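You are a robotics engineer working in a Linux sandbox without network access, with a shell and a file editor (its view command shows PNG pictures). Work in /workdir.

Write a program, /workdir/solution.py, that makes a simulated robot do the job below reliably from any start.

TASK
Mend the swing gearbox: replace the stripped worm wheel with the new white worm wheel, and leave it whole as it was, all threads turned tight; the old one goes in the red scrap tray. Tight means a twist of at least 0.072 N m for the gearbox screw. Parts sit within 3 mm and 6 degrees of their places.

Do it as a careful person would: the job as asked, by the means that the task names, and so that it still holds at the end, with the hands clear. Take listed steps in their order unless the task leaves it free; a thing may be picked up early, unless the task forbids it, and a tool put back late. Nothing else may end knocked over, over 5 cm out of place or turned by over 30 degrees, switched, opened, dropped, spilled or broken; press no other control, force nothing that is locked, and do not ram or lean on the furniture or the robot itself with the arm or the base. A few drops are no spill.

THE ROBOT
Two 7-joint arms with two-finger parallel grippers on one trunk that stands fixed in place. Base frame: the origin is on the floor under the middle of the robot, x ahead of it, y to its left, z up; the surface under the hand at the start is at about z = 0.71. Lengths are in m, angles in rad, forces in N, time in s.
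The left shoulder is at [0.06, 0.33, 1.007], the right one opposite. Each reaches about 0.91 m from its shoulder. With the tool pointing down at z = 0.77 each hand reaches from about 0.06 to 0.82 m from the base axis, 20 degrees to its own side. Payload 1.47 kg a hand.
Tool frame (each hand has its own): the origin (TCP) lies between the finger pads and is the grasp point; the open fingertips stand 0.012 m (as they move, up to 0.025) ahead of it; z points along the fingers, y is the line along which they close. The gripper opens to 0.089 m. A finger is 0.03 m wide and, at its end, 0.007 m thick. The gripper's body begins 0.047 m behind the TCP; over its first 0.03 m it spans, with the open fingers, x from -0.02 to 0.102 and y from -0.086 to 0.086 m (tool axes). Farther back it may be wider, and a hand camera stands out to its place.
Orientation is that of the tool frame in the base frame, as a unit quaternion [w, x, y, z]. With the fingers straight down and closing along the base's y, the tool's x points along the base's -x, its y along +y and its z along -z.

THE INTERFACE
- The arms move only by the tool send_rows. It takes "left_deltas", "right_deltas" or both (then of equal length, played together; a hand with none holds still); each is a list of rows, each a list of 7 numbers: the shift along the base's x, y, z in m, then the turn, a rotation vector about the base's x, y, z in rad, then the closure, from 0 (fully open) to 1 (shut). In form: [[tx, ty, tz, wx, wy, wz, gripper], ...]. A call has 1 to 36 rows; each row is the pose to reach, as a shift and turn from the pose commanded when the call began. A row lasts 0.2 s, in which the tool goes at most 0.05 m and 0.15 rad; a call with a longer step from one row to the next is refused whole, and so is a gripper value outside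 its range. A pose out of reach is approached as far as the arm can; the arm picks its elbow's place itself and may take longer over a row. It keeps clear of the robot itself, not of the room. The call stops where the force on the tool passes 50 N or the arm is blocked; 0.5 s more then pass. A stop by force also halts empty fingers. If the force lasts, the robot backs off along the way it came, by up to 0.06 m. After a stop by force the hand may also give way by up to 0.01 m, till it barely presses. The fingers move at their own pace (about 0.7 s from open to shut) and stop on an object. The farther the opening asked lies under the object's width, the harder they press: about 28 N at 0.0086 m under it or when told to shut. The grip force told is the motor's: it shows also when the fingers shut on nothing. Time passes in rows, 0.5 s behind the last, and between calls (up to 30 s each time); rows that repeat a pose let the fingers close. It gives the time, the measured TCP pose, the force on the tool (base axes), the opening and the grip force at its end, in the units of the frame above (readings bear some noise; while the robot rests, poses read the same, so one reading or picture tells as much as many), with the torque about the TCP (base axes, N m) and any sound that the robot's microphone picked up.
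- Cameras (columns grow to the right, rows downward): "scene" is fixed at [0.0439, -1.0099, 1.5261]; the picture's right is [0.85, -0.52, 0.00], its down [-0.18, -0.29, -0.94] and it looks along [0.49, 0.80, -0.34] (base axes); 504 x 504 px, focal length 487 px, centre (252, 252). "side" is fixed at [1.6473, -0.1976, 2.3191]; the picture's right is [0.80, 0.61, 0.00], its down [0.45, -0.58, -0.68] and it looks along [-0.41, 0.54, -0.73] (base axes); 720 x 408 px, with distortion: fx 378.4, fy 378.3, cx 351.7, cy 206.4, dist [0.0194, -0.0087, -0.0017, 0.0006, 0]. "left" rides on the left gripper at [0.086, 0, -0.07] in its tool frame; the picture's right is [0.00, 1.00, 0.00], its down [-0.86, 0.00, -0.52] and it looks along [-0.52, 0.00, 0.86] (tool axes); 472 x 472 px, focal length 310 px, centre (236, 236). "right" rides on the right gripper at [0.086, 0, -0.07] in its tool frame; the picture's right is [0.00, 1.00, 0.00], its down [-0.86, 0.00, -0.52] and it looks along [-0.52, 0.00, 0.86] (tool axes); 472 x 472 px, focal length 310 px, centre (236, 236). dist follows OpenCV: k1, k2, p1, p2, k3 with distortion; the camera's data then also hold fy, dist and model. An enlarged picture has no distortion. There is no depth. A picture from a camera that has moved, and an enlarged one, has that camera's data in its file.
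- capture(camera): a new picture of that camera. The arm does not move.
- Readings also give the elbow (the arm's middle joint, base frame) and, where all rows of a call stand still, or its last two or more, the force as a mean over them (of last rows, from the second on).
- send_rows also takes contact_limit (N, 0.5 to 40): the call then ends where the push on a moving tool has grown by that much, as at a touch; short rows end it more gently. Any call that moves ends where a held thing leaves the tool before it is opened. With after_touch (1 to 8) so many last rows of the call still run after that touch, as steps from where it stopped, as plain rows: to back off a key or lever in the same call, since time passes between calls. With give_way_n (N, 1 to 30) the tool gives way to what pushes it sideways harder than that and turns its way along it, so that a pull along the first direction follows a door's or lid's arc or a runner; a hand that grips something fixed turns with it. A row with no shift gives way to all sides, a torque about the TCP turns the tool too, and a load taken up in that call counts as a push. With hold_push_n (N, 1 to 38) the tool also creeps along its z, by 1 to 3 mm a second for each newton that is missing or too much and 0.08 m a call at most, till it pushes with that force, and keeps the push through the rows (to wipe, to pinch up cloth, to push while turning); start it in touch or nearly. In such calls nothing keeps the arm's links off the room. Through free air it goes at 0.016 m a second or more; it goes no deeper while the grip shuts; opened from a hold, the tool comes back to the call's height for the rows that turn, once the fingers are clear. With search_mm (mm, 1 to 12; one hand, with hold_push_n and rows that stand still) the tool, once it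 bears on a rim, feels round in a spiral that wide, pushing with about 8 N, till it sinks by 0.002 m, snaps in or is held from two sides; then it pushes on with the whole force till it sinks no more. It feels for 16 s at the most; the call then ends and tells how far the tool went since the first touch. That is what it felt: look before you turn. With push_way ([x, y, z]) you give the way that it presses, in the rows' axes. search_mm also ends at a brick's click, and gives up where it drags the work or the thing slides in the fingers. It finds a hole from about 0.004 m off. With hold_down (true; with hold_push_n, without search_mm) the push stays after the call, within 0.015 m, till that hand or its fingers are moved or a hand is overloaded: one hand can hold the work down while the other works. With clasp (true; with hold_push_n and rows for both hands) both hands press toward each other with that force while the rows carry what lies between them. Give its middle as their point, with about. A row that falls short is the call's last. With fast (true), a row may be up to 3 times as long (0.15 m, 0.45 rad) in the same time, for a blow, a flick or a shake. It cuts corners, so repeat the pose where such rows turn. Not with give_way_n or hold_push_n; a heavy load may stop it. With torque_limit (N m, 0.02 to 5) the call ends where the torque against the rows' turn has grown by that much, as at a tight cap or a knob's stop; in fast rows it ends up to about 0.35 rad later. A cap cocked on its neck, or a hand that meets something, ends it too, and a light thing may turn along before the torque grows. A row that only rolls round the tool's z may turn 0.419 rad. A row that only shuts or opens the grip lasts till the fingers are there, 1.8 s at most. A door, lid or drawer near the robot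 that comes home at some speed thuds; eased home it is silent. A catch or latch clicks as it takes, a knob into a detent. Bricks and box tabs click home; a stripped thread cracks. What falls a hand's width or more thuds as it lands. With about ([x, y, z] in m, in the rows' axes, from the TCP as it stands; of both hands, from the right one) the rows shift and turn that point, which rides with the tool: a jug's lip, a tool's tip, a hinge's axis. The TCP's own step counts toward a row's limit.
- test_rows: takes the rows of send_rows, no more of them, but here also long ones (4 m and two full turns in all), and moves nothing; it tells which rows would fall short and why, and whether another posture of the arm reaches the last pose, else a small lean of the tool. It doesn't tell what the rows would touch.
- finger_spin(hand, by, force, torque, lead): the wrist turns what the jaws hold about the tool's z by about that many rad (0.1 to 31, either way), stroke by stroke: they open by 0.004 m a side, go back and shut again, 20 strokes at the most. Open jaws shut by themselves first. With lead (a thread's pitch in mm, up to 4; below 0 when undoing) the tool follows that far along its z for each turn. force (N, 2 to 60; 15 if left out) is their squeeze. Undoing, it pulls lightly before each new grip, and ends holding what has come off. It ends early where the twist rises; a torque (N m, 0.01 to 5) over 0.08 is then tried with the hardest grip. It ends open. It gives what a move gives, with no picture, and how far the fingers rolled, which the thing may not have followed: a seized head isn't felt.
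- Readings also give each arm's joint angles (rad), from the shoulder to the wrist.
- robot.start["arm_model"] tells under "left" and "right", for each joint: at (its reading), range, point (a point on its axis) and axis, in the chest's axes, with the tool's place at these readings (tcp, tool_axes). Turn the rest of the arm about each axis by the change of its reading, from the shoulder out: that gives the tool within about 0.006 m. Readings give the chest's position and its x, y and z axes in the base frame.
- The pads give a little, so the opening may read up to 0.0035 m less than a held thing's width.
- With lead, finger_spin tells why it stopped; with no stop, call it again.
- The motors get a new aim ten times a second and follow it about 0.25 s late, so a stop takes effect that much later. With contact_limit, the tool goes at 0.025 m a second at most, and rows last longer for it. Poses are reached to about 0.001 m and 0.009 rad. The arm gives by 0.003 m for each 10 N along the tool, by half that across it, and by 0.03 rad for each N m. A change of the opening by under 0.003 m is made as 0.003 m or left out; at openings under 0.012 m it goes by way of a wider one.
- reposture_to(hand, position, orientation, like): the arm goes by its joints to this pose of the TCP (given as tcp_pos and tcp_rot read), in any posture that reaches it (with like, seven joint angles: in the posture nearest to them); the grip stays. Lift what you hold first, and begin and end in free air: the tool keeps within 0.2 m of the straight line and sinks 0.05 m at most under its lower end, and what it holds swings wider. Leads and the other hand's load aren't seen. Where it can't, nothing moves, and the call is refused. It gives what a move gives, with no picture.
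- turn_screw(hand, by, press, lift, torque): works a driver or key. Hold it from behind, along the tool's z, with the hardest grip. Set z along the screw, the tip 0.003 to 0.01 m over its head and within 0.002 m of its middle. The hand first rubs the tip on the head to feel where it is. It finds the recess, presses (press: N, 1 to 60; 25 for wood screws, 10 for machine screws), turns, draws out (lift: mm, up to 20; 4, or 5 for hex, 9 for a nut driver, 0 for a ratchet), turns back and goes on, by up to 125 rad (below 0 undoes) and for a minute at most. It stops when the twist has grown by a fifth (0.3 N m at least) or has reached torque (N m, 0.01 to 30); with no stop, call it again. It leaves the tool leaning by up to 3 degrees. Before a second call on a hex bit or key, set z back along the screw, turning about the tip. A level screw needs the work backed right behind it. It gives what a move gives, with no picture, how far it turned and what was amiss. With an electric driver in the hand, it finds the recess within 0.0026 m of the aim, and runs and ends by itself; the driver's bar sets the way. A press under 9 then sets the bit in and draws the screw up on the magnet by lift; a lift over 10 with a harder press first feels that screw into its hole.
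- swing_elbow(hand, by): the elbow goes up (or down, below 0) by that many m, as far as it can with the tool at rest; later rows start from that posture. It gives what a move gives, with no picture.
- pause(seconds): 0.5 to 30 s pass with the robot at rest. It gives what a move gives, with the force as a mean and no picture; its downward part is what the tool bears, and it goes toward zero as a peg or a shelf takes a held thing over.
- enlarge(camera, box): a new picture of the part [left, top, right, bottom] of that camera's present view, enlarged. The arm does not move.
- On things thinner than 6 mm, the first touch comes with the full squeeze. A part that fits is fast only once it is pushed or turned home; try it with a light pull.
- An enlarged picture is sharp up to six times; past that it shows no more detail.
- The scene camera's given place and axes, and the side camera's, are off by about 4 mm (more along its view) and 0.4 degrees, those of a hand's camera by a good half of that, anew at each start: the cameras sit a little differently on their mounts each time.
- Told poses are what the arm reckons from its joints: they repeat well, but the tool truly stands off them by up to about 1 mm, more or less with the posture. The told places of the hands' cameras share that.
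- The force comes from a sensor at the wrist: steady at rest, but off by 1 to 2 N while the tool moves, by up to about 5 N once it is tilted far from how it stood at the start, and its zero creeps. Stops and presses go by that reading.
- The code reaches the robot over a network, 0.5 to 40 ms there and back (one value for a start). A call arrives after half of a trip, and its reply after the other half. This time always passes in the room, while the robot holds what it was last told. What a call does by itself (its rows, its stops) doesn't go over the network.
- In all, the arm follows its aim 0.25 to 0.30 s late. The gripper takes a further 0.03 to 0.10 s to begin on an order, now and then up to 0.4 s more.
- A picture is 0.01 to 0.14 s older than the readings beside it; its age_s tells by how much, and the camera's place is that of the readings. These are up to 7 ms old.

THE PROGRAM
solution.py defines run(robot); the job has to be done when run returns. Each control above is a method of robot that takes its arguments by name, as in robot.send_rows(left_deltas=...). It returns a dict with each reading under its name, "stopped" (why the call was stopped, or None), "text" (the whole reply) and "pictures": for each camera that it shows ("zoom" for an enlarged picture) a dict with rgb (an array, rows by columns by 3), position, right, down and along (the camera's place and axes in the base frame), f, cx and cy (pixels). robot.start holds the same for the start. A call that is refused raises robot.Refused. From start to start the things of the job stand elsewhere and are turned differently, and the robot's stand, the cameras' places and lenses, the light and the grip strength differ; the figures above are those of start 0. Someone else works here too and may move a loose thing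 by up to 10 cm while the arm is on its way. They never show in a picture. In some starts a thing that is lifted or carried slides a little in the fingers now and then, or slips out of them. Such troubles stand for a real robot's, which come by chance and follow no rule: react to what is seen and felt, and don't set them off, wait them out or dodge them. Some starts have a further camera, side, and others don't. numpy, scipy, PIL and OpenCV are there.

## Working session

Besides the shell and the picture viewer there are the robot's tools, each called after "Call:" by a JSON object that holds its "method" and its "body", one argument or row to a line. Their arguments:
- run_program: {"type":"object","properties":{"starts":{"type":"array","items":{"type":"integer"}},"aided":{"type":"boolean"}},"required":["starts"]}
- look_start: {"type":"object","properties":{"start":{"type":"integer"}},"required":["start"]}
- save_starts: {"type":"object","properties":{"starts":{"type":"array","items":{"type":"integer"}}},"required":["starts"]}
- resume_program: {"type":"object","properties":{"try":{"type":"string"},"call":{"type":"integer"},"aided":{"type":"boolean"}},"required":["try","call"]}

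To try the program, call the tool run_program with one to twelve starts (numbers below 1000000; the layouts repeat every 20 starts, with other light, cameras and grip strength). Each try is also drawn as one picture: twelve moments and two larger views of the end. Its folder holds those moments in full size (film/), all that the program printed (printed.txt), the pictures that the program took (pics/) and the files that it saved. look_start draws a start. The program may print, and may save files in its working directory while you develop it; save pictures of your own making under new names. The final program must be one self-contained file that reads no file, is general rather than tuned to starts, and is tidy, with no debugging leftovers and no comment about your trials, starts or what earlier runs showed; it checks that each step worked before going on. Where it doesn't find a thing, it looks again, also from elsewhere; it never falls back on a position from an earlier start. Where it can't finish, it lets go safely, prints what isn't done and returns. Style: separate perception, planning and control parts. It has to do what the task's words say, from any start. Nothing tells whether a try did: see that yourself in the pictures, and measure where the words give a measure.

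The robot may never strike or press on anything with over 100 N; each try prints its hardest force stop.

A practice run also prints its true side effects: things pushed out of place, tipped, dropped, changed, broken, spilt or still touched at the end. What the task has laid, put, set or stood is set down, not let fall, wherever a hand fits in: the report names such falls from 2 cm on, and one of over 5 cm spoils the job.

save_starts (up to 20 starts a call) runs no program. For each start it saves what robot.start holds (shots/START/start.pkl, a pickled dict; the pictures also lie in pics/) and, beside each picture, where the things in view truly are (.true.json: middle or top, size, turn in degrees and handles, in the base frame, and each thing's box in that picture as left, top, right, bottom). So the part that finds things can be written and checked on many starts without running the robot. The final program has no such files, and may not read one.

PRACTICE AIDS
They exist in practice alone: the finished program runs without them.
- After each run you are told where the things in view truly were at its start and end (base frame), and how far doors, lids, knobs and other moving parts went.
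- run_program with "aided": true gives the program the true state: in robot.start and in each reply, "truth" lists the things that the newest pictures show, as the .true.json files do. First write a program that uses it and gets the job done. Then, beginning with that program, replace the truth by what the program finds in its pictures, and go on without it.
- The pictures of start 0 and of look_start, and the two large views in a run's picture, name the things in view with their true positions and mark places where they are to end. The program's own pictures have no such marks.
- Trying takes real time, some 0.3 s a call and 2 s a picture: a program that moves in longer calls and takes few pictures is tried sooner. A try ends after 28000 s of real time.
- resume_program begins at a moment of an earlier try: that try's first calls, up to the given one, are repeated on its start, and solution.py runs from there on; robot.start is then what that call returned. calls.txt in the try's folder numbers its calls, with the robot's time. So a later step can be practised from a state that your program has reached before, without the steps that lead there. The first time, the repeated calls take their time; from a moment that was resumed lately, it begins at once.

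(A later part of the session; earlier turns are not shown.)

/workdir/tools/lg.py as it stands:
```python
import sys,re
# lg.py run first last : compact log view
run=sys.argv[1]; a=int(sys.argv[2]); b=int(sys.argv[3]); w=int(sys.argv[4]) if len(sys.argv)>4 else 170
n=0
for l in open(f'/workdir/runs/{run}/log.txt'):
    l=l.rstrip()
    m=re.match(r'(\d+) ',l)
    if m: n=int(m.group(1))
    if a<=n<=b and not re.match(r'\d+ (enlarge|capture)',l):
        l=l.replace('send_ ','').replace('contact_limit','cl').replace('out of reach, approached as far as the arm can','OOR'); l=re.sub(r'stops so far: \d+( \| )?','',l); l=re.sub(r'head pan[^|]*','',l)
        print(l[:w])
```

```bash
        arm.rise(arm.aim[2] + 0.02, step=0.01)
        return tight


class Screws:
    """The cover's three screws: the fingers spin them, the driver makes them tight."""

    def __init__(self, scout, driver):
        self.scout, self.right, self.driver = scout, scout.right, driver
        self.slack = [0, 1, 2]

    def spin(self, screw, way, strokes):
        """Turn a screw by its head, up (way 1) or down (-1), and feel how high it then stands."""
        arm = self.right
        xy = self.scout.inspect()[1].holes[screw]
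        first, last = (azimuth("right", xy) + end * way * HALF_STROKE for end in (-1, 1))
        over = at(xy, HEAD_TOP + FINGERTIP + 0.014)
        arm.travel(over, first, SPINDLE_TOP + FINGERTIP + 0.015, SCREW_GAP)
        arm.touch(at(xy, HOUSING_TOP + PLATE + FINGERTIP - 0.003), 3)
        plate = arm.place[2]
        if abs(plate - FINGERTIP - PLATE - HOUSING_TOP) > 0.0025:
            raise Unfinished("the fingers do not get down around a screw's head")
        low = at(xy, plate + 0.0006)
        start, end = (low, low + STROKE_RISE * UP)[::way]
        arm.move(start, steady=True)
        try:
            for _ in range(strokes):
                arm.follow([arm.pose(gap=SCREW_GAP), arm.pose(start, first, gap=SCREW_GAP),
                            arm.pose(start, first, gap=0), arm.pose(end, last, gap=0)], steady=True)
        except Slipped:
            pass
        finally:
            arm.grip(SCREW_GAP)
        arm.move(over)
        arm.grip(0)
        arm.touch(at(xy, plate + self.scout.lifts[screw] * (way > 0)), 2)
        self.scout.lifts[screw] = float(np.clip(arm.place[2] - plate - 0.003, 0, THREAD))
        arm.move(over)

    def undo(self):
        """Turn each screw out of its thread; the driver starts those that the fingers cannot."""
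        lifts = self.scout.lifts
        for screw in range(3):
            for _ in range(4):
                before = lifts[screw]
                self.spin(screw, 1, max(3, int((THREAD - before) / STROKE_RISE) + 2))
                if lifts[screw] > THREAD - 0.0008:
                    break
                if lifts[screw] < before + 0.0005:
                    self.driver.fetch()
                    self.driver.loosen(screw)
                    self.driver.put_back()
            else:
                raise Unfinished("a screw does not come loose")

    def run_down(self):
        """Start each screw in its thread and spin it most of the way home."""
        lifts = self.scout.lifts
        for screw in range(3):
            for _ in range(4):
                if lifts[screw] > THREAD / 2:
                    self.spin(screw, -1, int(lifts[screw] / STROKE_RISE) - 1)
            if lifts[screw] > THREAD / 2:
                raise Unfinished("a screw does not take its thread")

    def tighten(self):
        self.right.rest()
        self.scout.inspect()
        self.driver.fetch()
        while self.slack:
            if not any(self.driver.tighten(self.slack[0]) for _ in range(3)):
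                raise Unfinished("a screw could not be turned tight")
            del self.slack[0]


# ---------------------------------------------------------------------------------------------
# The job
# ---------------------------------------------------------------------------------------------

ATTEMPTS = 4


class Job:
    """The steps of the repair in their order; each can be begun again after the hands let go."""

    def __init__(self, robot):
        self.troubles = (Unfinished, robot.Refused)
        self.left, self.right = Arm(robot, "left"), Arm(robot, "right")
        self.scout = Scout(self.left, self.right)
        self.fitter = Fitter(self.scout)
        self.driver = Screwdriver(self.scout)
        self.screws = Screws(self.scout, self.driver)

    def steps(self):
        fitter = self.fitter
        return [
            ("find the gearbox, the new wheel and the screwdriver", self.survey),
            ("pull off the knob", lambda: fitter.remove(KNOB)),
            ("unscrew the cover and lift it off", self.open_cover),
            ("take out the collar", lambda: fitter.remove(COLLAR)),
            ("take out the stripped wheel", lambda: fitter.remove(OLD_WHEEL)),
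            ("put the stripped wheel in the tray", lambda: fitter.scrap(OLD_WHEEL)),
            ("stand the new wheel level on the bench", lambda: fitter.remove(NEW_WHEEL)),
            ("put in the new wheel", lambda: fitter.mount(NEW_WHEEL)),
            ("put in the collar", lambda: fitter.mount(COLLAR)),
            ("put on the cover", fitter.mount_cover),
            ("run the screws down", self.screws.run_down),
            ("turn the screws tight", self.screws.tighten),
            ("put the screwdriver back", self.driver.put_back),
            ("press on the knob", fitter.mount_knob),
        ]

    def survey(self):
        self.left.rest()
        self.right.rest()
        self.scout.survey()

    def open_cover(self):
        if COVER not in self.scout.loose:
            self.screws.undo()
        self.fitter.remove(COVER)

    def tried(self, action):
        """Do an action; tells whether it worked, and prints why if it did not."""
        try:
            action()
        except self.troubles as trouble:
            print(f"Trouble: {trouble}.")
            return False
        return True

    def let_go(self):
        """Put down whatever the hands hold, and bring them clear of the work."""
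        for arm in (self.left, self.right):
            arm.stay(3)
        for action in (self.fitter.park, self.driver.put_down, self.left.rest, self.right.rest):
            any(self.tried(action) for _ in range(2))

    def attempt(self, step):
        for _ in range(ATTEMPTS):
            if self.tried(step):
                return True
            self.let_go()
        return False

    def run(self, steps):
        for done, (_, step) in enumerate(steps):
            if not self.attempt(step):
                print("Not done: " + "; ".join(name for name, _ in steps[done:]) + ".")
                return
        self.tried(self.right.rest)
        print("The gearbox is mended.")


def run(robot):
    job = Job(robot)
    job.run(job.steps())
E
cat > src/z_dev.py <<'E'


# ------------------------------- development tail -------------------------------
import pickle, traceback, sys, time
RESUME=None      # (run folder, step index)
STOP_AFTER=None  # last step index to do
np.set_printoptions(precision=4, suppress=True, linewidth=200)
def _stack(depth):
    f=sys._getframe(depth); names=[]; part=None
    while f:
        n=f.f_code.co_name
        if f.f_code.co_filename==_stack.__code__.co_filename and n not in('run','call','follow','move','look','<lambda>','<listcomp>','<genexpr>','_run','wrapped','tried','attempt','d_tried','d_attempt'): names.append(n)
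        if part is None and isinstance(f.f_locals.get('part'),Part): part=f.f_locals['part'].name
        f=f.f_back
    return '>'.join(names[::-1])+(f'[{part}]' if part else '')
class Logged:
    SKIP=('time_s','left_','right_','chest','right joints','left joints','head pan')
    def __init__(s,robot):
        s.r=robot; s.start=robot.start; s.Refused=robot.Refused; s.f=open('log.txt','w'); s.n=0; s.known={}; s.where=''; s.truth=None; s.job=None; s.screws=None
    def note(s,*a): print('##',*a,file=s.f,flush=True)
    def watch(s,truth):
        for t in truth or []:
            if 'centre' in t and 'yaw' in t and t['name']!='gearbox screw':
                o=s.known.get(t['name'])
                if o is None or np.linalg.norm(np.array(o['centre'])-t['centre'])>0.0025 or abs(o.get('tilt',0)-t.get('tilt',0))>1 or abs(o['yaw']-t['yaw'])>2:
                    s.note('truth',t['name'],t['centre'],t.get('yaw'),t.get('tilt')); s.known[t['name']]=t
        sc=sorted((t['centre'],t['tilt']) for t in truth or [] if t['name']=='gearbox screw')
        if len(sc)==3 and sc!=s.screws: s.note('truth screws',*[f"{c} {t}" for c,t in sc]); s.screws=sc
    def __getattr__(s,name):
        fn=getattr(s.r,name)
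        def call(**kw):
            w=_stack(1)
            if w!=s.where: print('>>',w,file=s.f); s.where=w
            try: d=fn(**kw)
            except s.Refused as e: s.n+=1; print(s.n,'REFUSED',name,e,file=s.f,flush=True); raise
            s.n+=1
            side='left' if ('left_deltas' in kw or kw.get('hand')=='left' or kw.get('camera')=='left') else 'right'
            ex=' | '.join(l for l in d.get('text','').split('\n') if not l.startswith(s.SKIP) and not l.startswith('stops so far')).replace("the force on the tool changed by as much as was asked; the commanded pose now lies on the row's line, as far along as the tool got",'touch')
            opts={k:(len(v) if k.endswith('deltas') else v) for k,v in kw.items() if k not in('hand','camera','position','orientation','like')}
            if side+'_tcp_pos' in d:
                q=d[side+'_tcp_rot']; h=bearing(Rotation.from_quat([*q[1:],q[0]]).as_matrix()[:,0]); J=d[side+'_joint angles']
                print(s.n,f"{d['time_s']:.0f}",name[:5],side[0],*d[side+'_tcp_pos'],f'h{h:.3f}','F',*d[side+'_ft_force'],'Tz',d[side+'_torque'][2],'o',d[side+'_opening'],'J',round(J[0],1),round(J[4],1),round(J[6],2),' '.join(f"{k.replace('left_deltas','n').replace('right_deltas','n')}={v}" for k,v in opts.items()),ex[:400],file=s.f,flush=True)
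            else: print(s.n,name,side[0],ex[:300] if name=='test_rows' else '',file=s.f,flush=True)
            if name in('capture','enlarge'):
                arm=getattr(s.job,side); s.truth=d.get('truth')
                for p in d['pictures'].values():
                    q={k:v for k,v in p.items() if k!='rgb'}
                    q.update(truth=d.get('truth'),label=w,side=side,tcp=arm.place,axes=arm.axes,opening=arm.opening,gains=arm.camera.gains,mount=arm.camera.mount)
                    pickle.dump(q,open(f'p{s.n:03d}.pkl','wb')); cv2.imwrite(f'p{s.n:03d}.png',p['rgb'][:,:,::-1])
                s.watch(d.get('truth'))
            return d
        return call
def _names(robot):
    n={k:v for k,v in globals().items() if isinstance(v,Part) or (isinstance(v,type) and v.__module__==Job.__module__)}
    n.update(robot=robot,Refused=robot.Refused); return n
def _save(job,robot,path):
    ids={id(v):k for k,v in _names(robot).items()}
    class P(pickle.Pickler):
        def persistent_id(s,o): return ids.get(id(o))
    for a in (job.left,job.right): a.reply={k:v for k,v in a.reply.items() if k not in('pictures',)}
    P(open(path,'wb')).dump((robot.n,job))
def _load(robot,path):
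    names=_names(robot)
    class U(pickle.Unpickler):
        def persistent_load(s,k): return names[k]
    return U(open(path,'rb')).load()
def experiment(job,robot): return False
def run(robot):
    robot=Logged(robot); robot.watch(robot.start.get('truth')); G=globals()
    def spy(owner,name,extra=None):
        fn=owner[name] if isinstance(owner,dict) else getattr(owner,name)
        def wrapped(*a,**k):
            r=fn(*a,**k); robot.note(name,str(extra(a,r) if extra else r).replace('array','').replace('np.float64','').replace('\n','').replace('  ','')[:260]); return r
        if isinstance(owner,dict): owner[name]=wrapped
        else: setattr(owner,name,wrapped)
    for n in ('find_part','find_head','find_tray','find_driver','find_tip','crossing','parking_spot'): spy(G,n)
    spy(G,'find_pattern',lambda a,r: f"{r.centre} {r.axis:.4f} sc {r.scores.round(2)} off {(1000*np.linalg.norm(r.places-r.holes,axis=1)).round(1)}")
    spy(Screws,'spin',lambda a,r: (a[1:],np.round(1000*np.array(a[0].scout.lifts),1)))
    spy(Screwdriver,'measure_tip'); spy(Screwdriver,'tighten'); spy(Camera,'calibrate',lambda a,r:(r,a[0].mount)); spy(Fitter,'slide_down')
    def d_tried(self,action):
        try: action()
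        except self.troubles as trouble:
            robot.note('TROUBLE',trouble); print(f'call {robot.n} {robot.where}: {trouble}')
            for arm in (self.right,self.left): arm.look()
            return False
        return True
    Job.tried=d_tried
    first=0
    if RESUME:
        first=RESUME[1]; robot.n,job=_load(robot,f'/workdir/runs/{RESUME[0]}/state{first}.pkl')
    else: job=Job(robot)
    robot.job=job
    attempt=Job.attempt; count=[first]
    def d_attempt(self,step):
        robot.note('STEP',count[0],'after call',robot.n); _save(self,robot,f'state{count[0]}.pkl'); count[0]+=1
        return attempt(self,step)
    Job.attempt=d_attempt
    try:
        if not experiment(job,robot): job.run(job.steps()[first:None if STOP_AFTER is None else STOP_AFTER+1])
    except Exception as e: robot.note('CRASH',traceback.format_exc()); print('CRASH',repr(e),robot.n,robot.where)
    print('calls',robot.n,'cpu %.0f'%time.process_time())
E
./build.sh
cat > tmp/t1.py <<'E'
exec(open('/workdir/tools/use.py').read())
import time
for n in (192,209,229,238,258):
    q=load('021_start104',n); v=V(q); t=time.time()
    r=find_pattern(v,HOLE_RIMS,np.array([0.46,-0.102,HOUSING_TOP]),0.012,1.44) if n<230 else find_pattern(v,HEAD_RIMS,np.array([0.46,-0.102,HEAD_TOP]),0.012,1.44,[0.005 if n<240 else 0.0,0.005,0.005])
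    print(n,r.centre*1000,r.axis,r.scores,r.upright,1000*np.linalg.norm(r.places-r.holes,axis=1),round(time.time()-t,2))
E
python tmp/t1.py
```

```text
1600 ../solution.py
192 [ 460.12 -102.25] 1.4414224209845272 [2.19 2.13 2.1 ] [ True  True  True] [0.   0.01 0.01] 0.13
209 [ 460.02 -102.23] 1.443554707293763 [2.14 2.08 2.01] [ True  True  True] [0.08 0.06 0.09] 0.12
229 [ 460.31 -102.37] 1.4382072407202438 [2.19 2.1  2.02] [ True  True  True] [0.06 0.13 0.09] 0.1
238 [ 460.36 -102.32] 1.442182143404372 [1.15 1.21 1.17] [ True  True  True] [0.16 0.1  0.05] 0.38
258 [ 460.18 -102.71] 1.4449949401116002 [1.13 1.21 1.18] [ True  True  True] [0.21 0.12 0.2 ] 0.77
```

Call:
{"method": "run_program", "body": {
  "starts": [101,108,111,113,117,118,106,110],
  "aided": true
}}

```text
start 101: the program ran to its end; ended at 1042 s after 506 calls; force stops 0; side effects: gear driver on the floor; picture: runs/023_start101/film.png
truly, at the start (base frame, m): pedestal fan motor middle [0.665, 0.045, 0.766], turned -90.0 degrees; white worm wheel middle [0.717, -0.14, 0.736], turned 73.0 degrees; black gearbox cover middle [0.665, -0.005, 0.788], turned -90.0 degrees; gearbox screw middle [0.634, 0.025, 0.773], turned -90.0 degrees; gearbox screw middle [0.634, -0.035, 0.773], turned -90.0 degrees; gearbox screw middle [0.696, -0.035, 0.773], turned -90.0 degrees; cream pull knob middle [0.665, -0.005, 0.823], turned -90.0 degrees; gear scrap top [0.676, 0.24, 0.714], turned -76.0 degrees; red scrap tray middle [0.676, 0.24, 0.722], turned -76.0 degrees; blue screwdriver middle [0.612, -0.187, 0.733], turned -88.0 degrees; gear board middle [0.66, -0.186, 0.721], turned -88.0 degrees
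truly, at the end (base frame, m): pedestal fan motor middle [0.663, 0.044, 0.766], turned -91.0 degrees; white worm wheel middle [0.663, -0.006, 0.772], turned 11.0 degrees; brass clutch collar middle [0.663, -0.006, 0.795], turned -91.0 degrees; black gearbox cover middle [0.662, -0.007, 0.788], turned -90.0 degrees; gearbox screw middle [0.632, 0.024, 0.773], turned -65.0 degrees; gearbox screw middle [0.631, -0.036, 0.773], turned -68.0 degrees; gearbox screw middle [0.693, -0.037, 0.773], turned -42.0 degrees; cream pull knob middle [0.461, -0.041, 0.723], turned -90.0 degrees; stripped worm wheel middle [0.677, 0.242, 0.732], turned -63.0 degrees; gear scrap top [0.676, 0.24, 0.714], turned -76.0 degrees
call 219 mount>put_on>lift_off>rise[white wheel]: the white wheel does not go down to its seat
call 240 mount>fetch>pick_up>grasp>grip>stay[white wheel]: the fingers did not find the white wheel
call 403 tighten>fetch>hand_to_left: what the right hand held has slipped from it
call 434 tighten>fetch>pick_up>locate_driver>search_driver>search: the screwdriver is not to be seen
call 465 tighten>fetch>pick_up>locate_driver>search_driver>search: the screwdriver is not to be seen
call 496 tighten>fetch>pick_up>locate_driver>search_driver>search: the screwdriver is not to be seen
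Not done: turn the screws tight; put the screwdriver back; press on the knob.
calls 506 cpu 30

start 108: the program ran to its end; ended at 979 s after 448 calls; force stops 0; side effects: none; picture: runs/023_start108/film.png
truly, at the start (base frame, m): pedestal fan motor middle [0.462, -0.046, 0.766], turned -42.0 degrees; white worm wheel middle [0.529, -0.261, 0.736], turned 18.0 degrees; black gearbox cover middle [0.499, -0.08, 0.788], turned -42.0 degrees; gearbox screw middle [0.456, -0.083, 0.773], turned -42.0 degrees; gearbox screw middle [0.501, -0.123, 0.773], turned -42.0 degrees; gearbox screw middle [0.542, -0.077, 0.773], turned -42.0 degrees; cream pull knob middle [0.499, -0.08, 0.823], turned -42.0 degrees; gear scrap top [0.515, 0.133, 0.714], turned -90.0 degrees; red scrap tray middle [0.515, 0.133, 0.722], turned -90.0 degrees; blue screwdriver middle [0.464, -0.298, 0.733], turned -89.0 degrees; gearbox leaflet middle [0.706, -0.048, 0.844], turned -90.0 degrees; gear board middle [0.512, -0.296, 0.721], turned -89.0 degrees; copper wire middle [0.63, 0.383, 0.718]
truly, at the end (base frame, m): pedestal fan motor middle [0.462, -0.047, 0.766], turned -42.0 degrees; white worm wheel middle [0.499, -0.08, 0.772], turned -83.0 degrees; black gearbox cover middle [0.5, -0.081, 0.788], turned -41.0 degrees; gearbox screw middle [0.456, -0.084, 0.773], turned -123.0 degrees; cream pull knob middle [0.5, -0.08, 0.824], turned -42.0 degrees; stripped worm wheel middle [0.515, 0.134, 0.732], turned -36.0 degrees; gear scrap top [0.515, 0.133, 0.714], turned -90.0 degrees; blue screwdriver middle [0.464, -0.298, 0.733], turned -88.0 degrees; gear board middle [0.512, -0.296, 0.721], turned -89.0 degrees; wire spool middle [0.35, 0.844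, 0.785], turned -90.0 degrees
truly, parts that move: red side cutters handle turns from 0 (shut) to 38 (open) degrees: -0 at the start, -0 to -0 on the way, -0 at the end
The gearbox is mended.
calls 448 cpu 17

start 111: the program ran to its end; ended at 156 s after 128 calls; force stops 0; side effects: none; picture: runs/023_start111/film.png
truly, at the start (base frame, m): pedestal fan motor middle [0.432, -0.104, 0.766], turned -136.0 degrees; white worm wheel middle [0.582, -0.362, 0.737], turned -90.0 degrees; black gearbox cover middle [0.396, -0.138, 0.788], turned -136.0 degrees; gearbox screw middle [0.396, -0.095, 0.773], turned -136.0 degrees; gearbox screw middle [0.353, -0.137, 0.773], turned -136.0 degrees; gearbox screw middle [0.396, -0.182, 0.773], turned -136.0 degrees; cream pull knob middle [0.396, -0.138, 0.823], turned -136.0 degrees; gear scrap top [0.514, 0.107, 0.714], turned -83.0 degrees; blue screwdriver middle [0.467, -0.34, 0.733], turned -90.0 degrees; gear board middle [0.515, -0.34, 0.721], turned -90.0 degrees; gearbox leaflet middle [0.706, -0.098, 0.844], turned -90.0 degrees; red scrap tray middle [0.514, 0.107, 0.722], turned -83.0 degrees
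truly, at the end (base frame, m): pedestal fan motor middle [0.432, -0.104, 0.766], turned -136.0 degrees; white worm wheel middle [0.582, -0.362, 0.737], turned -90.0 degrees; black gearbox cover middle [0.396, -0.138, 0.788], turned -136.0 degrees; gearbox screw middle [0.396, -0.095, 0.773], turned -136.0 degrees; gearbox screw middle [0.353, -0.137, 0.773], turned -136.0 degrees; gearbox screw middle [0.396, -0.182, 0.773], turned -136.0 degrees; cream pull knob middle [0.396, -0.138, 0.823], turned -136.0 degrees; gear scrap top [0.514, 0.107, 0.714], turned -83.0 degrees; blue screwdriver middle [0.467, -0.34, 0.733], turned -90.0 degrees; gear board middle [0.515, -0.34, 0.721], turned -90.0 degrees; wire spool middle [0.35, 0.794, 0.785], turned -90.0 degrees; copper wire middle [0.63, 0.333, 0.718]
call 22 survey>survey>inspect>sight_gearbox: two views of the gearbox do not agree
call 54 survey>survey>inspect>sight_gearbox: two views of the gearbox do not agree
call 86 survey>survey>inspect>sight_gearbox: two views of the gearbox do not agree
call 118 survey>survey>inspect>sight_gearbox: two views of the gearbox do not agree
Not done: find the gearbox, the new wheel and the screwdriver; pull off the knob; unscrew the cover and lift it off; take out the collar; take out the stripped wheel; put the stripped wheel in the tray; stand the new wheel level on the bench; put in the new wheel; put in the collar; put on the cover; run the screws down; turn the screws tight; put the screwdriver back; press on the knob.
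calls 128 cpu 11

start 113: the program ran to its end; ended at 494 s after 281 calls; force stops 0; side effects: gear wheel worn on the floor; gear wheel worn was dropped, not set down; picture: runs/023_start113/film.png
truly, at the start (base frame, m): pedestal fan motor middle [0.446, 0.047, 0.766], turned -75.0 degrees; white worm wheel middle [0.572, -0.187, 0.737], turned -165.0 degrees; black gearbox cover middle [0.459, -0.002, 0.788], turned -75.0 degrees; gearbox screw middle [0.421, 0.019, 0.773], turned -75.0 degrees; gearbox screw middle [0.437, -0.038, 0.773], turned -75.0 degrees; gearbox screw middle [0.497, -0.023, 0.773], turned -75.0 degrees; cream pull knob middle [0.459, -0.002, 0.823], turned -75.0 degrees; gear scrap top [0.515, 0.23, 0.714], turned -90.0 degrees; blue screwdriver middle [0.467, -0.19, 0.733], turned -90.0 degrees; gear board middle [0.515, -0.19, 0.721], turned -90.0 degrees; red scrap tray middle [0.515, 0.23, 0.722], turned -90.0 degrees; gearbox leaflet middle [0.706, 0.052, 0.844], turned -90.0 degrees; copper wire middle [0.63, 0.483, 0.718]
truly, at the end (base frame, m): pedestal fan motor middle [0.445, 0.046, 0.766], turned -76.0 degrees; white worm wheel middle [0.572, -0.187, 0.737], turned -165.0 degrees; brass clutch collar middle [0.373, -0.153, 0.715], turned -75.0 degrees; black gearbox cover middle [0.319, -0.056, 0.725], turned -77.0 degrees; gearbox screw middle [0.295, -0.093, 0.718], turned -133.0 degrees; cream pull knob middle [0.382, -0.228, 0.723], turned -75.0 degrees; stripped worm wheel middle [0.202, -0.388, 0.013], turned 76.0 degrees; gear scrap top [0.515, 0.23, 0.714], turned -90.0 degrees; blue screwdriver middle [0.467, -0.19, 0.733], turned -90.0 degrees; red scrap tray middle [0.515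, 0.23, 0.722], turned -90.0 degrees; gear board middle [0.515, -0.19, 0.721], turned -90.0 degrees
call 150 remove>park>set_down>touch[stripped wheel]: there is no room on the bench to put the parts down
call 156 let_go>park>set_down>touch[stripped wheel]: there is no room on the bench to put the parts down
call 160 let_go>park>set_down>touch[stripped wheel]: there is no room on the bench to put the parts down
call 195 remove>fetch>pick_up>locate>search_part>search>recognise[stripped wheel]: the stripped wheel is not to be seen
call 233 remove>fetch>pick_up>locate>search_part>search>recognise[stripped wheel]: the stripped wheel is not to be seen
call 271 remove>fetch>pick_up>locate>search_part>search>recognise[stripped wheel]: the stripped wheel is not to be seen
Not done: take out the stripped wheel; put the stripped wheel in the tray; stand the new wheel level on the bench; put in the new wheel; put in the collar; put on the cover; run the screws down; turn the screws tight; put the screwdriver back; press on the knob.
calls 281 cpu 14

start 117: the program ran to its end; ended at 902 s after 343 calls; force stops 4, the hardest at 59 N; side effects: none; picture: runs/023_start117/film.png
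truly, at the start (base frame, m): pedestal fan motor middle [0.395, 0.012, 0.766], turned -73.0 degrees; white worm wheel middle [0.595, -0.282, 0.736], turned 104.0 degrees; black gearbox cover middle [0.41, -0.036, 0.788], turned -73.0 degrees; gearbox screw middle [0.371, -0.016, 0.773], turned -73.0 degrees; gearbox screw middle [0.389, -0.074, 0.773], turned -73.0 degrees; gearbox screw middle [0.448, -0.055, 0.773], turned -73.0 degrees; cream pull knob middle [0.41, -0.036, 0.823], turned -73.0 degrees; gear scrap top [0.568, 0.102, 0.714], turned -83.0 degrees; blue screwdriver middle [0.517, -0.29, 0.733], turned -90.0 degrees; gear board middle [0.565, -0.29, 0.721], turned -90.0 degrees; red scrap tray middle [0.568, 0.102, 0.722], turned -83.0 degrees; gearbox leaflet middle [0.756, -0.048, 0.844], turned -90.0 degrees; copper wire middle [0.68, 0.383, 0.718]
truly, at the end (base frame, m): pedestal fan motor middle [0.395, 0.011, 0.766], turned -73.0 degrees; white worm wheel middle [0.595, -0.282, 0.736], turned 104.0 degrees; brass clutch collar middle [0.41, -0.036, 0.795], turned -73.0 degrees; black gearbox cover middle [0.41, -0.037, 0.788], turned -73.0 degrees; gearbox screw middle [0.372, -0.017, 0.773], turned -73.0 degrees; gearbox screw middle [0.39, -0.074, 0.778], turned -4.0 degrees; gearbox screw middle [0.449, -0.056, 0.778], turned 49.0 degrees; cream pull knob middle [0.47, 0.187, 0.723], turned -73.0 degrees; gear scrap top [0.568, 0.102, 0.714], turned -83.0 degrees; blue screwdriver middle [0.517, -0.29, 0.733], turned -90.0 degrees; gear board middle [0.565, -0.29, 0.721], turned -90.0 degrees
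call 22 survey>survey>inspect>sight_gearbox: two views of the gearbox do not agree
call 153 open_cover>undo>fetch>pick_up>locate_driver>travel: the right arm stopped in row 11 (right hand): the force on the tool passed its limit at 58 N (the readings are from after the stop) (hand on the other arm); the commanded pose is now the measured one
call 213 open_cover>undo>fetch>pick_up>locate_driver>travel: the right arm stopped in row 11 (right hand): the force on the tool passed its limit at 58 N (the readings are from after the stop) (hand on the other arm); the commanded pose is now the measured one
call 273 open_cover>undo>fetch>pick_up>locate_driver>travel: the right arm stopped in row 10 (right hand): the force on the tool passed its limit at 58 N (the readings are from after the stop) (hand on the other arm); the commanded pose is now the measured one
call 333 open_cover>undo>fetch>pick_up>locate_driver>travel: the right arm stopped in row 10 (left hand): the force on the tool passed its limit at 59 N (the readings are from after the stop) (hand on the other arm); the commanded pose is now the measured one
Not done: unscrew the cover and lift it off; take out the collar; take out the stripped wheel; put the stripped wheel in the tray; stand the new wheel level on the bench; put in the new wheel; put in the collar; put on the cover; run the screws down; turn the screws tight; put the screwdriver back; press on the knob.
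calls 343 cpu 19

start 118: the program ran to its end; ended at 207 s after 203 calls; force stops 0; side effects: gear knob on the floor; picture: runs/023_start118/film.png
truly, at the start (base frame, m): pedestal fan motor middle [0.385, -0.004, 0.766], turned -136.0 degrees; white worm wheel middle [0.587, -0.253, 0.736], turned -60.0 degrees; black gearbox cover middle [0.349, -0.039, 0.788], turned -136.0 degrees; gearbox screw middle [0.349, -0.082, 0.773], turned -136.0 degrees; cream pull knob middle [0.349, -0.039, 0.823], turned -136.0 degrees; gear scrap top [0.519, 0.212, 0.714], turned -79.0 degrees; red scrap tray middle [0.519, 0.212, 0.722], turned -79.0 degrees; gearbox leaflet middle [0.706, 0.002, 0.844], turned -90.0 degrees; blue screwdriver middle [0.462, -0.246, 0.733], turned -88.0 degrees; gear board middle [0.51, -0.244, 0.721], turned -88.0 degrees; copper wire middle [0.63, 0.433, 0.718]; work cloth middle [0.878, 0.193, 0.711], its own corners [[0.597, 0.591, 0.712], [0.647, -0.223, 0.71], [1.125, -0.161, 0.71], [1.115, 0.575, 0.711]], 100% lying open
truly, at the end (base frame, m): pedestal fan motor middle [0.385, -0.004, 0.766], turned -136.0 degrees; white worm wheel middle [0.587, -0.253, 0.736], turned -60.0 degrees; brass clutch collar middle [0.349, -0.039, 0.795], turned -136.0 degrees; black gearbox cover middle [0.349, -0.039, 0.788], turned -136.0 degrees; gearbox screw middle [0.306, -0.038, 0.773], turned -136.0 degrees; gearbox screw middle [0.349, -0.083, 0.773], turned -136.0 degrees; cream pull knob middle [0.273, -0.58, 0.01], turned 151.0 degrees; gear scrap top [0.519, 0.212, 0.714], turned -79.0 degrees; blue screwdriver middle [0.459, -0.245, 0.737], turned -90.0 degrees; gear board middle [0.51, -0.244, 0.721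], turned -88.0 degrees; copper wire middle [0.63, 0.433, 0.718]; red scrap tray middle [0.519, 0.212, 0.722], turned -79.0 degrees
call 59 remove>park>set_down>touch[knob]: something is in the way of the knob
call 65 let_go>park>set_down>touch[knob]: something is in the way of the knob
call 69 let_go>park>set_down>touch[knob]: something is in the way of the knob
call 109 remove>fetch>pick_up>locate>search_part>search>recognise[knob]: the knob is not to be seen
call 151 remove>fetch>pick_up>locate>search_part>search>recognise[knob]: the knob is not to be seen
call 193 remove>fetch>pick_up>locate>search_part>search>recognise[knob]: the knob is not to be seen
Not done: pull off the knob; unscrew the cover and lift it off; take out the collar; take out the stripped wheel; put the stripped wheel in the tray; stand the new wheel level on the bench; put in the new wheel; put in the collar; put on the cover; run the screws down; turn the screws tight; put the screwdriver back; press on the knob.
calls 203 cpu 15

start 106: the program ran to its end; ended at 1199 s after 575 calls; force stops 0; side effects: none; picture: runs/023_start106/film.png
truly, at the start (base frame, m): pedestal fan motor middle [0.503, -0.058, 0.766], turned -91.0 degrees; white worm wheel middle [0.524, -0.291, 0.736], turned 8.0 degrees; black gearbox cover middle [0.502, -0.108, 0.788], turned -91.0 degrees; gearbox screw middle [0.472, -0.077, 0.773], turned -91.0 degrees; gearbox screw middle [0.47, -0.137, 0.773], turned -91.0 degrees; gearbox screw middle [0.532, -0.138, 0.773], turned -91.0 degrees; cream pull knob middle [0.502, -0.108, 0.823], turned -91.0 degrees; gear scrap top [0.525, 0.121, 0.714], turned -87.0 degrees; red scrap tray middle [0.525, 0.121, 0.722], turned -87.0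 degrees; gearbox leaflet middle [0.706, -0.048, 0.844], turned -90.0 degrees; blue screwdriver middle [0.467, -0.29, 0.733], turned -90.0 degrees; gear board middle [0.515, -0.29, 0.721], turned -90.0 degrees; copper wire middle [0.63, 0.383, 0.718]
truly, at the end (base frame, m): pedestal fan motor middle [0.502, -0.058, 0.766], turned -91.0 degrees; white worm wheel middle [0.502, -0.108, 0.772], turned -47.0 degrees; black gearbox cover middle [0.501, -0.108, 0.788], turned -91.0 degrees; cream pull knob middle [0.38, -0.272, 0.723], turned -91.0 degrees; gear scrap top [0.525, 0.121, 0.714], turned -87.0 degrees; blue screwdriver middle [0.467, -0.292, 0.733], turned -90.0 degrees; gear board middle [0.514, -0.29, 0.721], turned -90.0 degrees; wire spool middle [0.35, 0.844, 0.785], turned -90.0 degrees
call 368 tighten>tighten>aim_at: a screw's head is not to be seen
call 428 tighten>tighten>aim_at: a screw's head is not to be seen
call 488 tighten>tighten>aim_at: a screw's head is not to be seen
call 548 tighten>tighten>aim_at: a screw's head is not to be seen
Not done: turn the screws tight; put the screwdriver back; press on the knob.
calls 575 cpu 21

start 110: the program ran to its end; ended at 1087 s after 469 calls; force stops 0; side effects: none; picture: runs/023_start110/film.png
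truly, at the start (base frame, m): pedestal fan motor middle [0.474, -0.006, 0.766], turned -92.0 degrees; white worm wheel middle [0.52, -0.265, 0.736], turned 132.0 degrees; black gearbox cover middle [0.472, -0.056, 0.788], turned -92.0 degrees; gearbox screw middle [0.442, -0.025, 0.773], turned -92.0 degrees; gearbox screw middle [0.44, -0.085, 0.773], turned -92.0 degrees; gearbox screw middle [0.502, -0.087, 0.773], turned -92.0 degrees; cream pull knob middle [0.472, -0.056, 0.823], turned -92.0 degrees; gear scrap top [0.518, 0.199, 0.714], turned -90.0 degrees; red scrap tray middle [0.518, 0.199, 0.722], turned -90.0 degrees; blue screwdriver middle [0.467, -0.24, 0.733], turned -90.0 degrees; gear board middle [0.515, -0.24, 0.721], turned -90.0 degrees; gearbox leaflet middle [0.706, 0.002, 0.844], turned -90.0 degrees; copper wire middle [0.63, 0.433, 0.718]
truly, at the end (base frame, m): pedestal fan motor middle [0.472, -0.007, 0.766], turned -92.0 degrees; white worm wheel middle [0.47, -0.057, 0.772], turned 72.0 degrees; black gearbox cover middle [0.471, -0.057, 0.788], turned -92.0 degrees; gearbox screw middle [0.441, -0.026, 0.773], turned -159.0 degrees; cream pull knob middle [0.471, -0.057, 0.823], turned -92.0 degrees; gear scrap top [0.518, 0.199, 0.714], turned -90.0 degrees; blue screwdriver middle [0.468, -0.241, 0.733], turned -89.0 degrees; gear board middle [0.515, -0.24, 0.721], turned -90.0 degrees; red scrap tray middle [0.518, 0.199, 0.722], turned -90.0 degrees
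call 218 mount>put_on>lift_off>rise[collar]: the collar does not go down to its seat
The gearbox is mended.
calls 469 cpu 17
```

```bash
cd /workdir; python tools/lg.py 023_start101 202 242 190 | grep -v "^>>"; echo; python tools/lg.py 023_start101 390 406 250 | grep -v "^>>"
```

```text
202 468 r 0.5302 -0.0118 0.7557 h2.733 F 0.3 0.1 0.3 Tz 0.0 o 0.0308 J 0.6 -0.0 -2.14 n=3
203 470 r 0.5295 -0.0114 0.8262 h2.733 F 0.2 0.4 0.2 Tz 0.0 o 0.0308 J 0.6 -0.0 -2.13 n=2
## truth white worm wheel [0.53, -0.012, 0.728] 73.0 0
## find_part [(([ 0.5296, -0.012 ,0.746 ]), 1.7375309467315674)]
## STEP 7 after call 204
205 471 r 0.5293 -0.0126 0.8258 h2.733 F 0.3 0.3 -0.3 Tz -0.01 o 0.0308 J 0.6 -0.0 -2.13 n=3
## find_part [(([ 0.5296, -0.012 ,0.746 ]), 1.7084410190582275)]
207 472 r 0.5304 -0.0117 0.783 h2.733 F 0.8 0.2 0.3 Tz 0.0 o 0.0308 J 0.6 -0.0 -2.12 n=2
208 474 r 0.5296 -0.012 0.7554 h2.733 F 0.3 0.0 0.1 Tz 0.01 o 0.0308 J 0.6 -0.0 -2.12 n=8 cl=4
209 476 r 0.5296 -0.012 0.7555 h2.733 F 0.6 0.0 0.0 Tz 0.0 o 0.0148 J 0.6 -0.0 -2.12 n=3
210 477 r 0.5297 -0.0124 0.7809 h2.733 F 0.2 0.2 -0.2 Tz 0.0 o 0.0148 J 0.6 -0.0 -2.12 n=3
211 480 r 0.6622 -0.054 0.9146 h1.557 F 0.1 0.3 0.0 Tz -0.01 o 0.0148 J 0.5 0.1 -1.19 n=11
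## truth white worm wheel [0.662, -0.055, 0.887] 6.0 1
## find_pattern [ 0.6631 -0.0059] 1.5574 sc [2.16 2.11 2.] off [0.1 0.1 0.2]
213 481 r 0.6631 -0.0062 0.8868 h1.557 F 0.6 0.3 0.0 Tz -0.01 o 0.0148 J 0.6 0.1 -1.12 n=2
## truth white worm wheel [0.663, -0.006, 0.86] 6.0 0
## find_part [(([ 0.6626, -0.0068,0.877 ]), 0.804452121257782)]
215 482 r 0.6636 -0.0053 0.873 h1.557 F 0.5 0.1 -0.1 Tz 0.0 o 0.0148 J 0.6 0.1 -1.12 n=1
216 484 r 0.6628 -0.0054 0.8625 h1.559 F 1.0 2.3 -0.6 Tz 0.0 o 0.0148 J 0.6 0.1 -1.12 n=7 cl=6
217 488 r 0.6629 -0.0055 0.7995 h1.559 F -0.5 2.0 5.0 Tz -0.01 o 0.0148 J 0.6 0.1 -1.12 n=9 cl=6
## slide_down False
218 490 r 0.6631 -0.0056 0.807 h1.559 F -0.3 1.7 -0.3 Tz 0.0 o 0.0148 J 0.6 0.1 -1.12 n=8 cl=15
219 492 r 0.6637 -0.0066 0.8872 h1.557 F 0.5 0.2 -0.6 Tz -0.01 o 0.0148 J 0.6 0.1 -1.11 n=7
## TROUBLE the white wheel does not go down to its seat
222 493 l 0.3306 0.4495 1.0001 h0.417 F 0.2 0.0 -0.5 Tz 0.0 o 0.0308 J -0.4 -0.0 0.01 n=3
223 494 r 0.6635 -0.0063 0.8869 h1.557 F 0.2 0.4 -0.4 Tz -0.01 o 0.0148 J 0.6 0.1 -1.11 n=3
224 497 r 0.5297 -0.0118 0.8007 h1.564 F -0.1 0.3 -0.1 Tz 0.0 o 0.0148 J 0.7 0.1 -1.04 n=8
225 500 r 0.5299 -0.0114 0.7556 h1.564 F 0.3 0.4 0.6 Tz 0.0 o 0.0148 J 0.7 0.1 -1.05 n=8 cl=3 stopped in row 8 (right hand): touch
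226 501 r 0.5299 -0.0114 0.7556 h1.564 F 0.2 0.6 0.0 Tz 0.0 o 0.0308 J 0.7 0.1 -1.05 n=3
227 502 r 0.5292 -0.0115 0.8259 h1.562 F 0.2 0.2 0.0 Tz 0.0 o 0.0308 J 0.7 0.1 -1.02 n=2
## truth white worm wheel [0.53, -0.011, 0.728] 8.0 0
## find_part [(([ 0.5295, -0.0111,0.746 ]), 1.6315662860870361)]
229 503 l 0.3306 0.4495 1.0001 h0.417 F 0.6 0.5 -0.4 Tz 0.0 o 0.0308 J -0.4 -0.0 0.01 n=1
230 504 l 0.3307 0.4495 1.0001 h0.417 F 0.5 0.4 -0.3 Tz 0.0 o 0.0308 J -0.4 -0.0 0.01 n=1
231 505 repos l 0.3307 0.4495 1.0001 h0.417 F 0.6 0.3 -0.3 Tz 0.0 o 0.0308 J -0.4 -0.0 0.01
232 506 r 0.53 -0.0119 0.9092 h1.562 F 0.2 0.3 0.0 Tz -0.01 o 0.0308 J 0.7 0.1 -1.0 n=3
233 509 r 0.3301 -0.4201 0.9998 h1.174 F 0.1 0.2 -0.1 Tz 0.0 o 0.0308 J 0.3 -0.3 -1.16 n=12
234 511 repos r 0.3303 -0.42 0.9999 h-0.325 F 0.1 0.5 0.1 Tz 0.0 o 0.0308 J -0.3 0.0 0.0
235 515 r 0.5293 -0.0106 0.8272 h1.568 F 0.4 1.3 0.7 Tz 0.0 o 0.0308 J 0.3 -0.2 -0.82 n=18
## find_part [(([ 0.5293, -0.011 ,0.746 ]), 1.6271499395370483)]
237 516 r 0.5295 -0.0115 0.7827 h1.568 F 0.4 0.2 0.5 Tz 0.01 o 0.0308 J 0.3 -0.3 -0.8 n=2
238 519 r 0.5289 -0.0109 0.7553 h1.568 F 0.3 0.2 0.0 Tz 0.01 o 0.0308 J 0.3 -0.3 -0.78 n=8 cl=4
239 520 r 0.529 -0.0109 0.7553 h1.568 F 0.0 0.5 -0.1 Tz 0.01 o 0.0 J 0.3 -0.3 -0.78 n=3
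240 522 r 0.529 -0.0109 0.7553 h1.568 F 0.2 0.2 -0.2 Tz 0.0 o 0.0308 J 0.3 -0.3 -0.78 n=3
## TROUBLE the fingers did not find the white wheel
## truth white worm wheel [0.437, -0.004, 0.728] 11.0 0

390 847 r 0.3307 -0.4194 1.0002 h-1.809 F 0.6 0.1 -0.7 Tz 0.0 o 0.0 J 0.5 -0.4 1.96 n=14
391 850 repos r 0.3297 -0.42 1.0 h-0.323 F 0.6 0.0 -0.8 Tz -0.01 o 0.0 J -0.3 -0.0 0.01
392 854 r 0.6621 -0.0539 0.9155 h1.559 F 0.8 0.1 -0.9 Tz 0.0 o 0.0 J 0.2 -0.2 -1.02 n=16
## truth black gearbox cover [0.662, -0.007, 0.788] -90.0 0
## truth screws [0.631, -0.036, 0.773] 0 [0.632, 0.024, 0.773] 0 [0.693, -0.037, 0.773] 0
## find_pattern [ 0.662-0.0072] 1.5555 sc [1.15 1.13 1.13] off [0.2 0.1 0.1]
394 859 l 0.3993 0.1808 1.02 h1.574 F 0.4 -0.5 0.0 Tz 0.0 o 0.06 J -0.5 0.4 1.66 n=11
395 862 l 0.4001 0.08 0.9996 h0.000 F 2.3 0.0 0.5 Tz -0.33 o 0.06 J -0.2 1.6 0.6 n=12
396 865 r 0.6032 -0.1085 0.8768 h-1.576 F 0.4 0.2 -0.4 Tz 0.0 o 0.052 J 0.6 0.1 1.88 n=12
## find_driver Driver(butt=([ 0.6087, -0.0823]), direction=-1.5463020151571152)
398 867 r 0.6095 -0.1044 0.7864 h-1.548 F 0.2 0.3 -0.7 Tz 0.0 o 0.052 J 0.6 0.2 1.83 n=3
399 870 r 0.6095 -0.1044 0.7464 h-1.545 F 0.5 0.4 -0.6 Tz -0.01 o 0.052 J 0.6 0.2 1.82 n=8 cl=4
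400 872 r 0.6094 -0.1041 0.7465 h-1.545 F 0.9 0.1 -0.5 Tz 0.01 o 0.0332 J 0.6 0.2 1.83 n=3
401 874 r 0.6093 -0.1053 0.7864 h-1.545 F 0.5 0.2 -1.6 Tz -0.01 o 0.0332 J 0.6 0.2 1.83 n=5
402 877 r 0.4194 -0.2698 0.949 h-1.574 F 0.7 0.5 -1.4 Tz 0.0 o 0.0332 J 0.5 -0.1 1.84 n=12
403 880 r 0.3999 -0.092 1.0679 h-1.536 F 0.4 0.7 -0.9 Tz 0.06 o 0.0 J 1.1 1.3 0.89 n=13 heard: thud | stopped in row 13 (right hand): the held thing left the tool; the commanded pose is now the measured one
## TROUBLE what the right hand held has slipped from it
## truth blue screwdriver [0.36, -0.04, 0.784] -61.0 65
## truth blue screwdriver [0.353, -0.028, 0.766] -60.0 61
406 881 l 0.4 0.0802 0.9995 h0.000 F 1.6 -0.1 0.8 Tz -0.24 o 0.06 J -0.2 1.6 0.6 n=3 heard: thud, thud
```

```bash
cd /workdir; python tools/lg.py 023_start111 17 24 190 | grep -v "^>>"; python tools/lg.py 023_start117 17 24 190 | grep -v "^>>"; grep -h "## calibrate" runs/023*/log.txt; echo; python tools/lg.py 023_start113 144 160 170; python tools/lg.py 023_start118 55 72 170| grep -v "^>>"
```

```text
17 30 r 0.323 -0.1406 1.0297 h3.076 F 0.0 -0.1 0.0 Tz -0.01 o 0.0 J 1.3 -0.3 -2.14 n=20
19 32 r 0.41 -0.1865 0.9149 h1.913 F 0.0 0.1 0.3 Tz -0.01 o 0.0 J 1.0 -0.2 -1.36 n=8
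## find_pattern [ 0.3944 -0.1381] -2.3784 sc [1.16 0.15 1.34] off [0.8 2.0.8]
21 35 r 0.3639 -0.1007 0.9152 h-0.887 F 0.2 0.0 0.0 Tz 0.0 o 0.0 J 0.7 -0.0 1.55 n=12
## find_pattern [ 0.3983 -0.1387] -2.3811 sc [1.33 0.35 1.19] off [0.7 2.8 0.8]
## calibrate (np.False_, ([0., 0., 0., 0., 0., 0.]))
## TROUBLE two views of the gearbox do not agree
17 24 r 0.3752 -0.0377 1.0302 h3.138 F 0.6 0.0 0.0 Tz 0.0 o 0.0 J 0.8 -0.0 -2.38 n=10
19 26 r 0.4339 -0.0797 0.9145 h2.097 F 0.6 0.1 0.1 Tz 0.0 o 0.0 J 0.7 0.0 -1.51 n=8
## find_pattern [ 0.4074 -0.0358] -2.8372 sc [1.19 1.18 0.26] off [0.8 0.8 2. ]
21 29 r 0.3707 -0.0046 0.9148 h-0.696 F 0.5 -0.2 0.3 Tz 0.0 o 0.0 J 0.7 0.0 1.5 n=11
## find_pattern [ 0.4117 -0.0336] -2.8381 sc [1.05 1.33 0.26] off [0.9 0.8 3.1]
## calibrate (np.False_, ([0., 0., 0., 0., 0., 0.]))
## TROUBLE two views of the gearbox do not agree
## calibrate (np.True_, ([ 0.0016,0.0029,0.0031, -0.0031,0.0013,0.0005]))
## calibrate (np.True_, ([ 0.0003,0.0006,0.0028, -0.001 ,0.0003,0.0001]))
## calibrate (np.True_, ([-0.0004,0.0026,0.0082, -0.0043, -0.0006, -0.0002]))
## calibrate (np.True_, ([ 0.0028,0.0003,0.001 , -0.0004,0.0022,0.0008]))
## calibrate (np.False_, ([0., 0., 0., 0., 0., 0.]))
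## calibrate (np.False_, ([0., 0., 0., 0., 0., 0.]))
## calibrate (np.False_, ([0., 0., 0., 0., 0., 0.]))
## calibrate (np.False_, ([0., 0., 0., 0., 0., 0.]))
## calibrate (np.True_, ([ 0.0014, -0.0008,0.0013,0.0002,0.001 ,0.0003]))
## calibrate (np.False_, ([0., 0., 0., 0., 0., 0.]))
## calibrate (np.True_, ([ 0.0023, -0.0003,0.0039,0.0001,0.0007,0.]))
## calibrate (np.True_, ([ 0.0017, -0.001 , -0.0007,0.0006,0.0016,0.0007]))

144 366 r 0.4571 -0.0018 0.8271 h1.825 F 0.2 0.0 0.2 Tz -0.01 o 0.0309 J -0.1 -0.5 -0.81 n=2
>> remove>fetch>take_off>grasp_on_spindle>grasp>touch[stripped wheel]
145 368 r 0.4566 -0.002 0.7994 h1.825 F 0.1 0.2 0.3 Tz -0.01 o 0.0309 J -0.0 -0.5 -0.77 n=8 cl=4
>> remove>fetch>take_off>grasp_on_spindle>grasp>grip>stay[stripped wheel]
146 370 r 0.457 -0.0019 0.8 h1.825 F -0.6 0.5 1.8 Tz -0.01 o 0.0147 J -0.0 -0.5 -0.77 n=3
>> remove>fetch>take_off>lift_off>touch[stripped wheel]
147 372 r 0.4571 -0.0021 0.8118 h1.825 F 0.4 0.2 0.0 Tz -0.01 o 0.0147 J -0.1 -0.5 -0.79 n=8 cl=15
>> remove>fetch>take_off>lift_off>rise[stripped wheel]
148 374 r 0.457 -0.0018 0.8872 h1.825 F 0.0 0.3 -0.1 Tz -0.01 o 0.0147 J -0.1 -0.3 -0.89 n=7
>> remove>park>set_down>travel[stripped wheel]
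149 376 r 0.4479 -0.1588 0.8006 h1.826 F 0.2 0.5 0.0 Tz -0.01 o 0.0147 J -0.5 -0.3 -1.18 n=8
>> remove>park>set_down>touch[stripped wheel]
150 377 r 0.4476 -0.1589 0.7865 h1.825 F -0.3 0.0 0.9 Tz -0.01 o 0.0147 J -0.5 -0.4 -1.13 n=8 cl=3 stopped in row 1 (right hand): touch
## TROUBLE there is no room on the bench to put the parts down
>>
## truth stripped worm wheel [0.448, -0.16, 0.758] -74.0 1
>> let_go>stay
153 379 l 0.33 0.45 1.0001 h0.419 F -0.3 -0.3 -0.1 Tz 0.0 o 0.0 J -0.4 -0.0 0.01 n=3
154 380 r 0.4478 -0.1589 0.7866 h1.825 F 0.0 0.2 0.2 Tz -0.01 o 0.0147 J -0.5 -0.4 -1.13 n=3
>> let_go>park>set_down>travel[stripped wheel]
155 382 r 0.4477 -0.1582 0.8009 h1.822 F 0.3 0.4 0.0 Tz -0.01 o 0.0147 J -0.5 -0.3 -1.17 n=7
>> let_go>park>set_down>touch[stripped wheel]
156 383 r 0.4485 -0.1589 0.7864 h1.820 F -0.3 0.0 1.4 Tz 0.0 o 0.0147 J -0.5 -0.4 -1.12 n=8 cl=3 stopped in row 1 (right hand): touch
## TROUBLE there is no room on the bench to put the parts down
>> let_go
>> let_go>park>set_down>travel[stripped wheel]
159 385 r 0.4482 -0.1587 0.801 h1.822 F 0.3 0.5 0.0 Tz -0.01 o 0.0147 J -0.5 -0.3 -1.16 n=7
>> let_go>park>set_down>touch[stripped wheel]
160 387 r 0.4478 -0.159 0.7862 h1.820 F 0.3 0.3 0.0 Tz -0.01 o 0.0147 J -0.5 -0.4 -1.11 n=8 cl=3 stopped in row 1 (right hand): touch
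## TROUBLE there is no room on the bench to put the parts down
>> let_go
55 76 repos l 0.3297 0.4493 1.0004 h0.421 F -0.3 -0.2 0.2 Tz 0.0 o 0.0 J -0.4 -0.0 0.01
56 78 r 0.3483 -0.0392 0.8616 h-1.596 F 0.1 -0.1 -0.1 Tz -0.01 o 0.0216 J 0.0 0.1 2.34 n=8 cl=15
57 79 r 0.3481 -0.0394 0.8731 h-1.596 F -0.1 -0.3 -0.1 Tz 0.0 o 0.0216 J 0.0 0.1 2.32 n=1
58 82 r 0.4412 -0.1374 0.7869 h-1.596 F 0.3 -0.3 -0.1 Tz 0.0 o 0.0216 J -0.1 -0.2 2.21 n=8
59 83 r 0.4408 -0.1383 0.7687 h-1.596 F 0.3 -0.8 1.9 Tz 0.0 o 0.0216 J -0.0 -0.3 2.25 n=8 cl=3 stopped in row 1 (right hand): touch
## parking_spot [0.4585 0.1713]
## TROUBLE something is in the way of the knob
## truth cream pull knob [0.441, -0.138, 0.75] -136.0 1
## truth blue screwdriver [0.458, -0.245, 0.737] -91.0 4
## truth screws [0.306, -0.038, 0.773] 0 [0.349, -0.083, 0.773] 0 [0.349, 0.004, 0.773] 0
62 84 l 0.3296 0.4494 1.0004 h0.417 F 0.0 0.0 0.1 Tz 0.0 o 0.0 J -0.4 -0.0 0.01 n=3
63 86 r 0.4411 -0.1381 0.7689 h-1.596 F 0.4 0.0 0.2 Tz 0.0 o 0.0216 J -0.0 -0.3 2.25 n=3
64 89 r 0.4589 0.1713 0.7873 h-1.554 F -0.3 -0.1 0.0 Tz -0.01 o 0.0216 J 0.5 -0.5 2.71 n=14
65 91 r 0.4583 0.1717 0.7601 h-1.551 F -0.1 0.0 0.6 Tz 0.0 o 0.0216 J 0.5 -0.5 2.72 n=8 cl=3 stopped in row 1 (right hand): touch
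## parking_spot [ 0.4375 -0.2457]
## TROUBLE something is in the way of the knob
## truth cream pull knob [0.458, 0.172, 0.742] -133.0 1
68 95 r 0.4377 -0.246 0.7874 h-1.554 F 0.0 -0.6 -0.2 Tz 0.0 o 0.0212 J -0.2 -0.1 1.82 n=17
69 96 r 0.4374 -0.2459 0.77 h-1.551 F -0.7 -0.6 1.1 Tz 0.0 o 0.0212 J -0.2 -0.1 1.86 n=8 cl=3 stopped in row 1 (right hand): touch
## parking_spot [ 0.4705 -0.3357]
## TROUBLE something is in the way of the knob
## truth cream pull knob [0.437, -0.246, 0.752] -124.0 1
72 97 l 0.3296 0.4494 1.0004 h0.417 F 0.3 0.0 -0.1 Tz 0.0 o 0.0 J -0.4 -0.0 0.01 n=1
```

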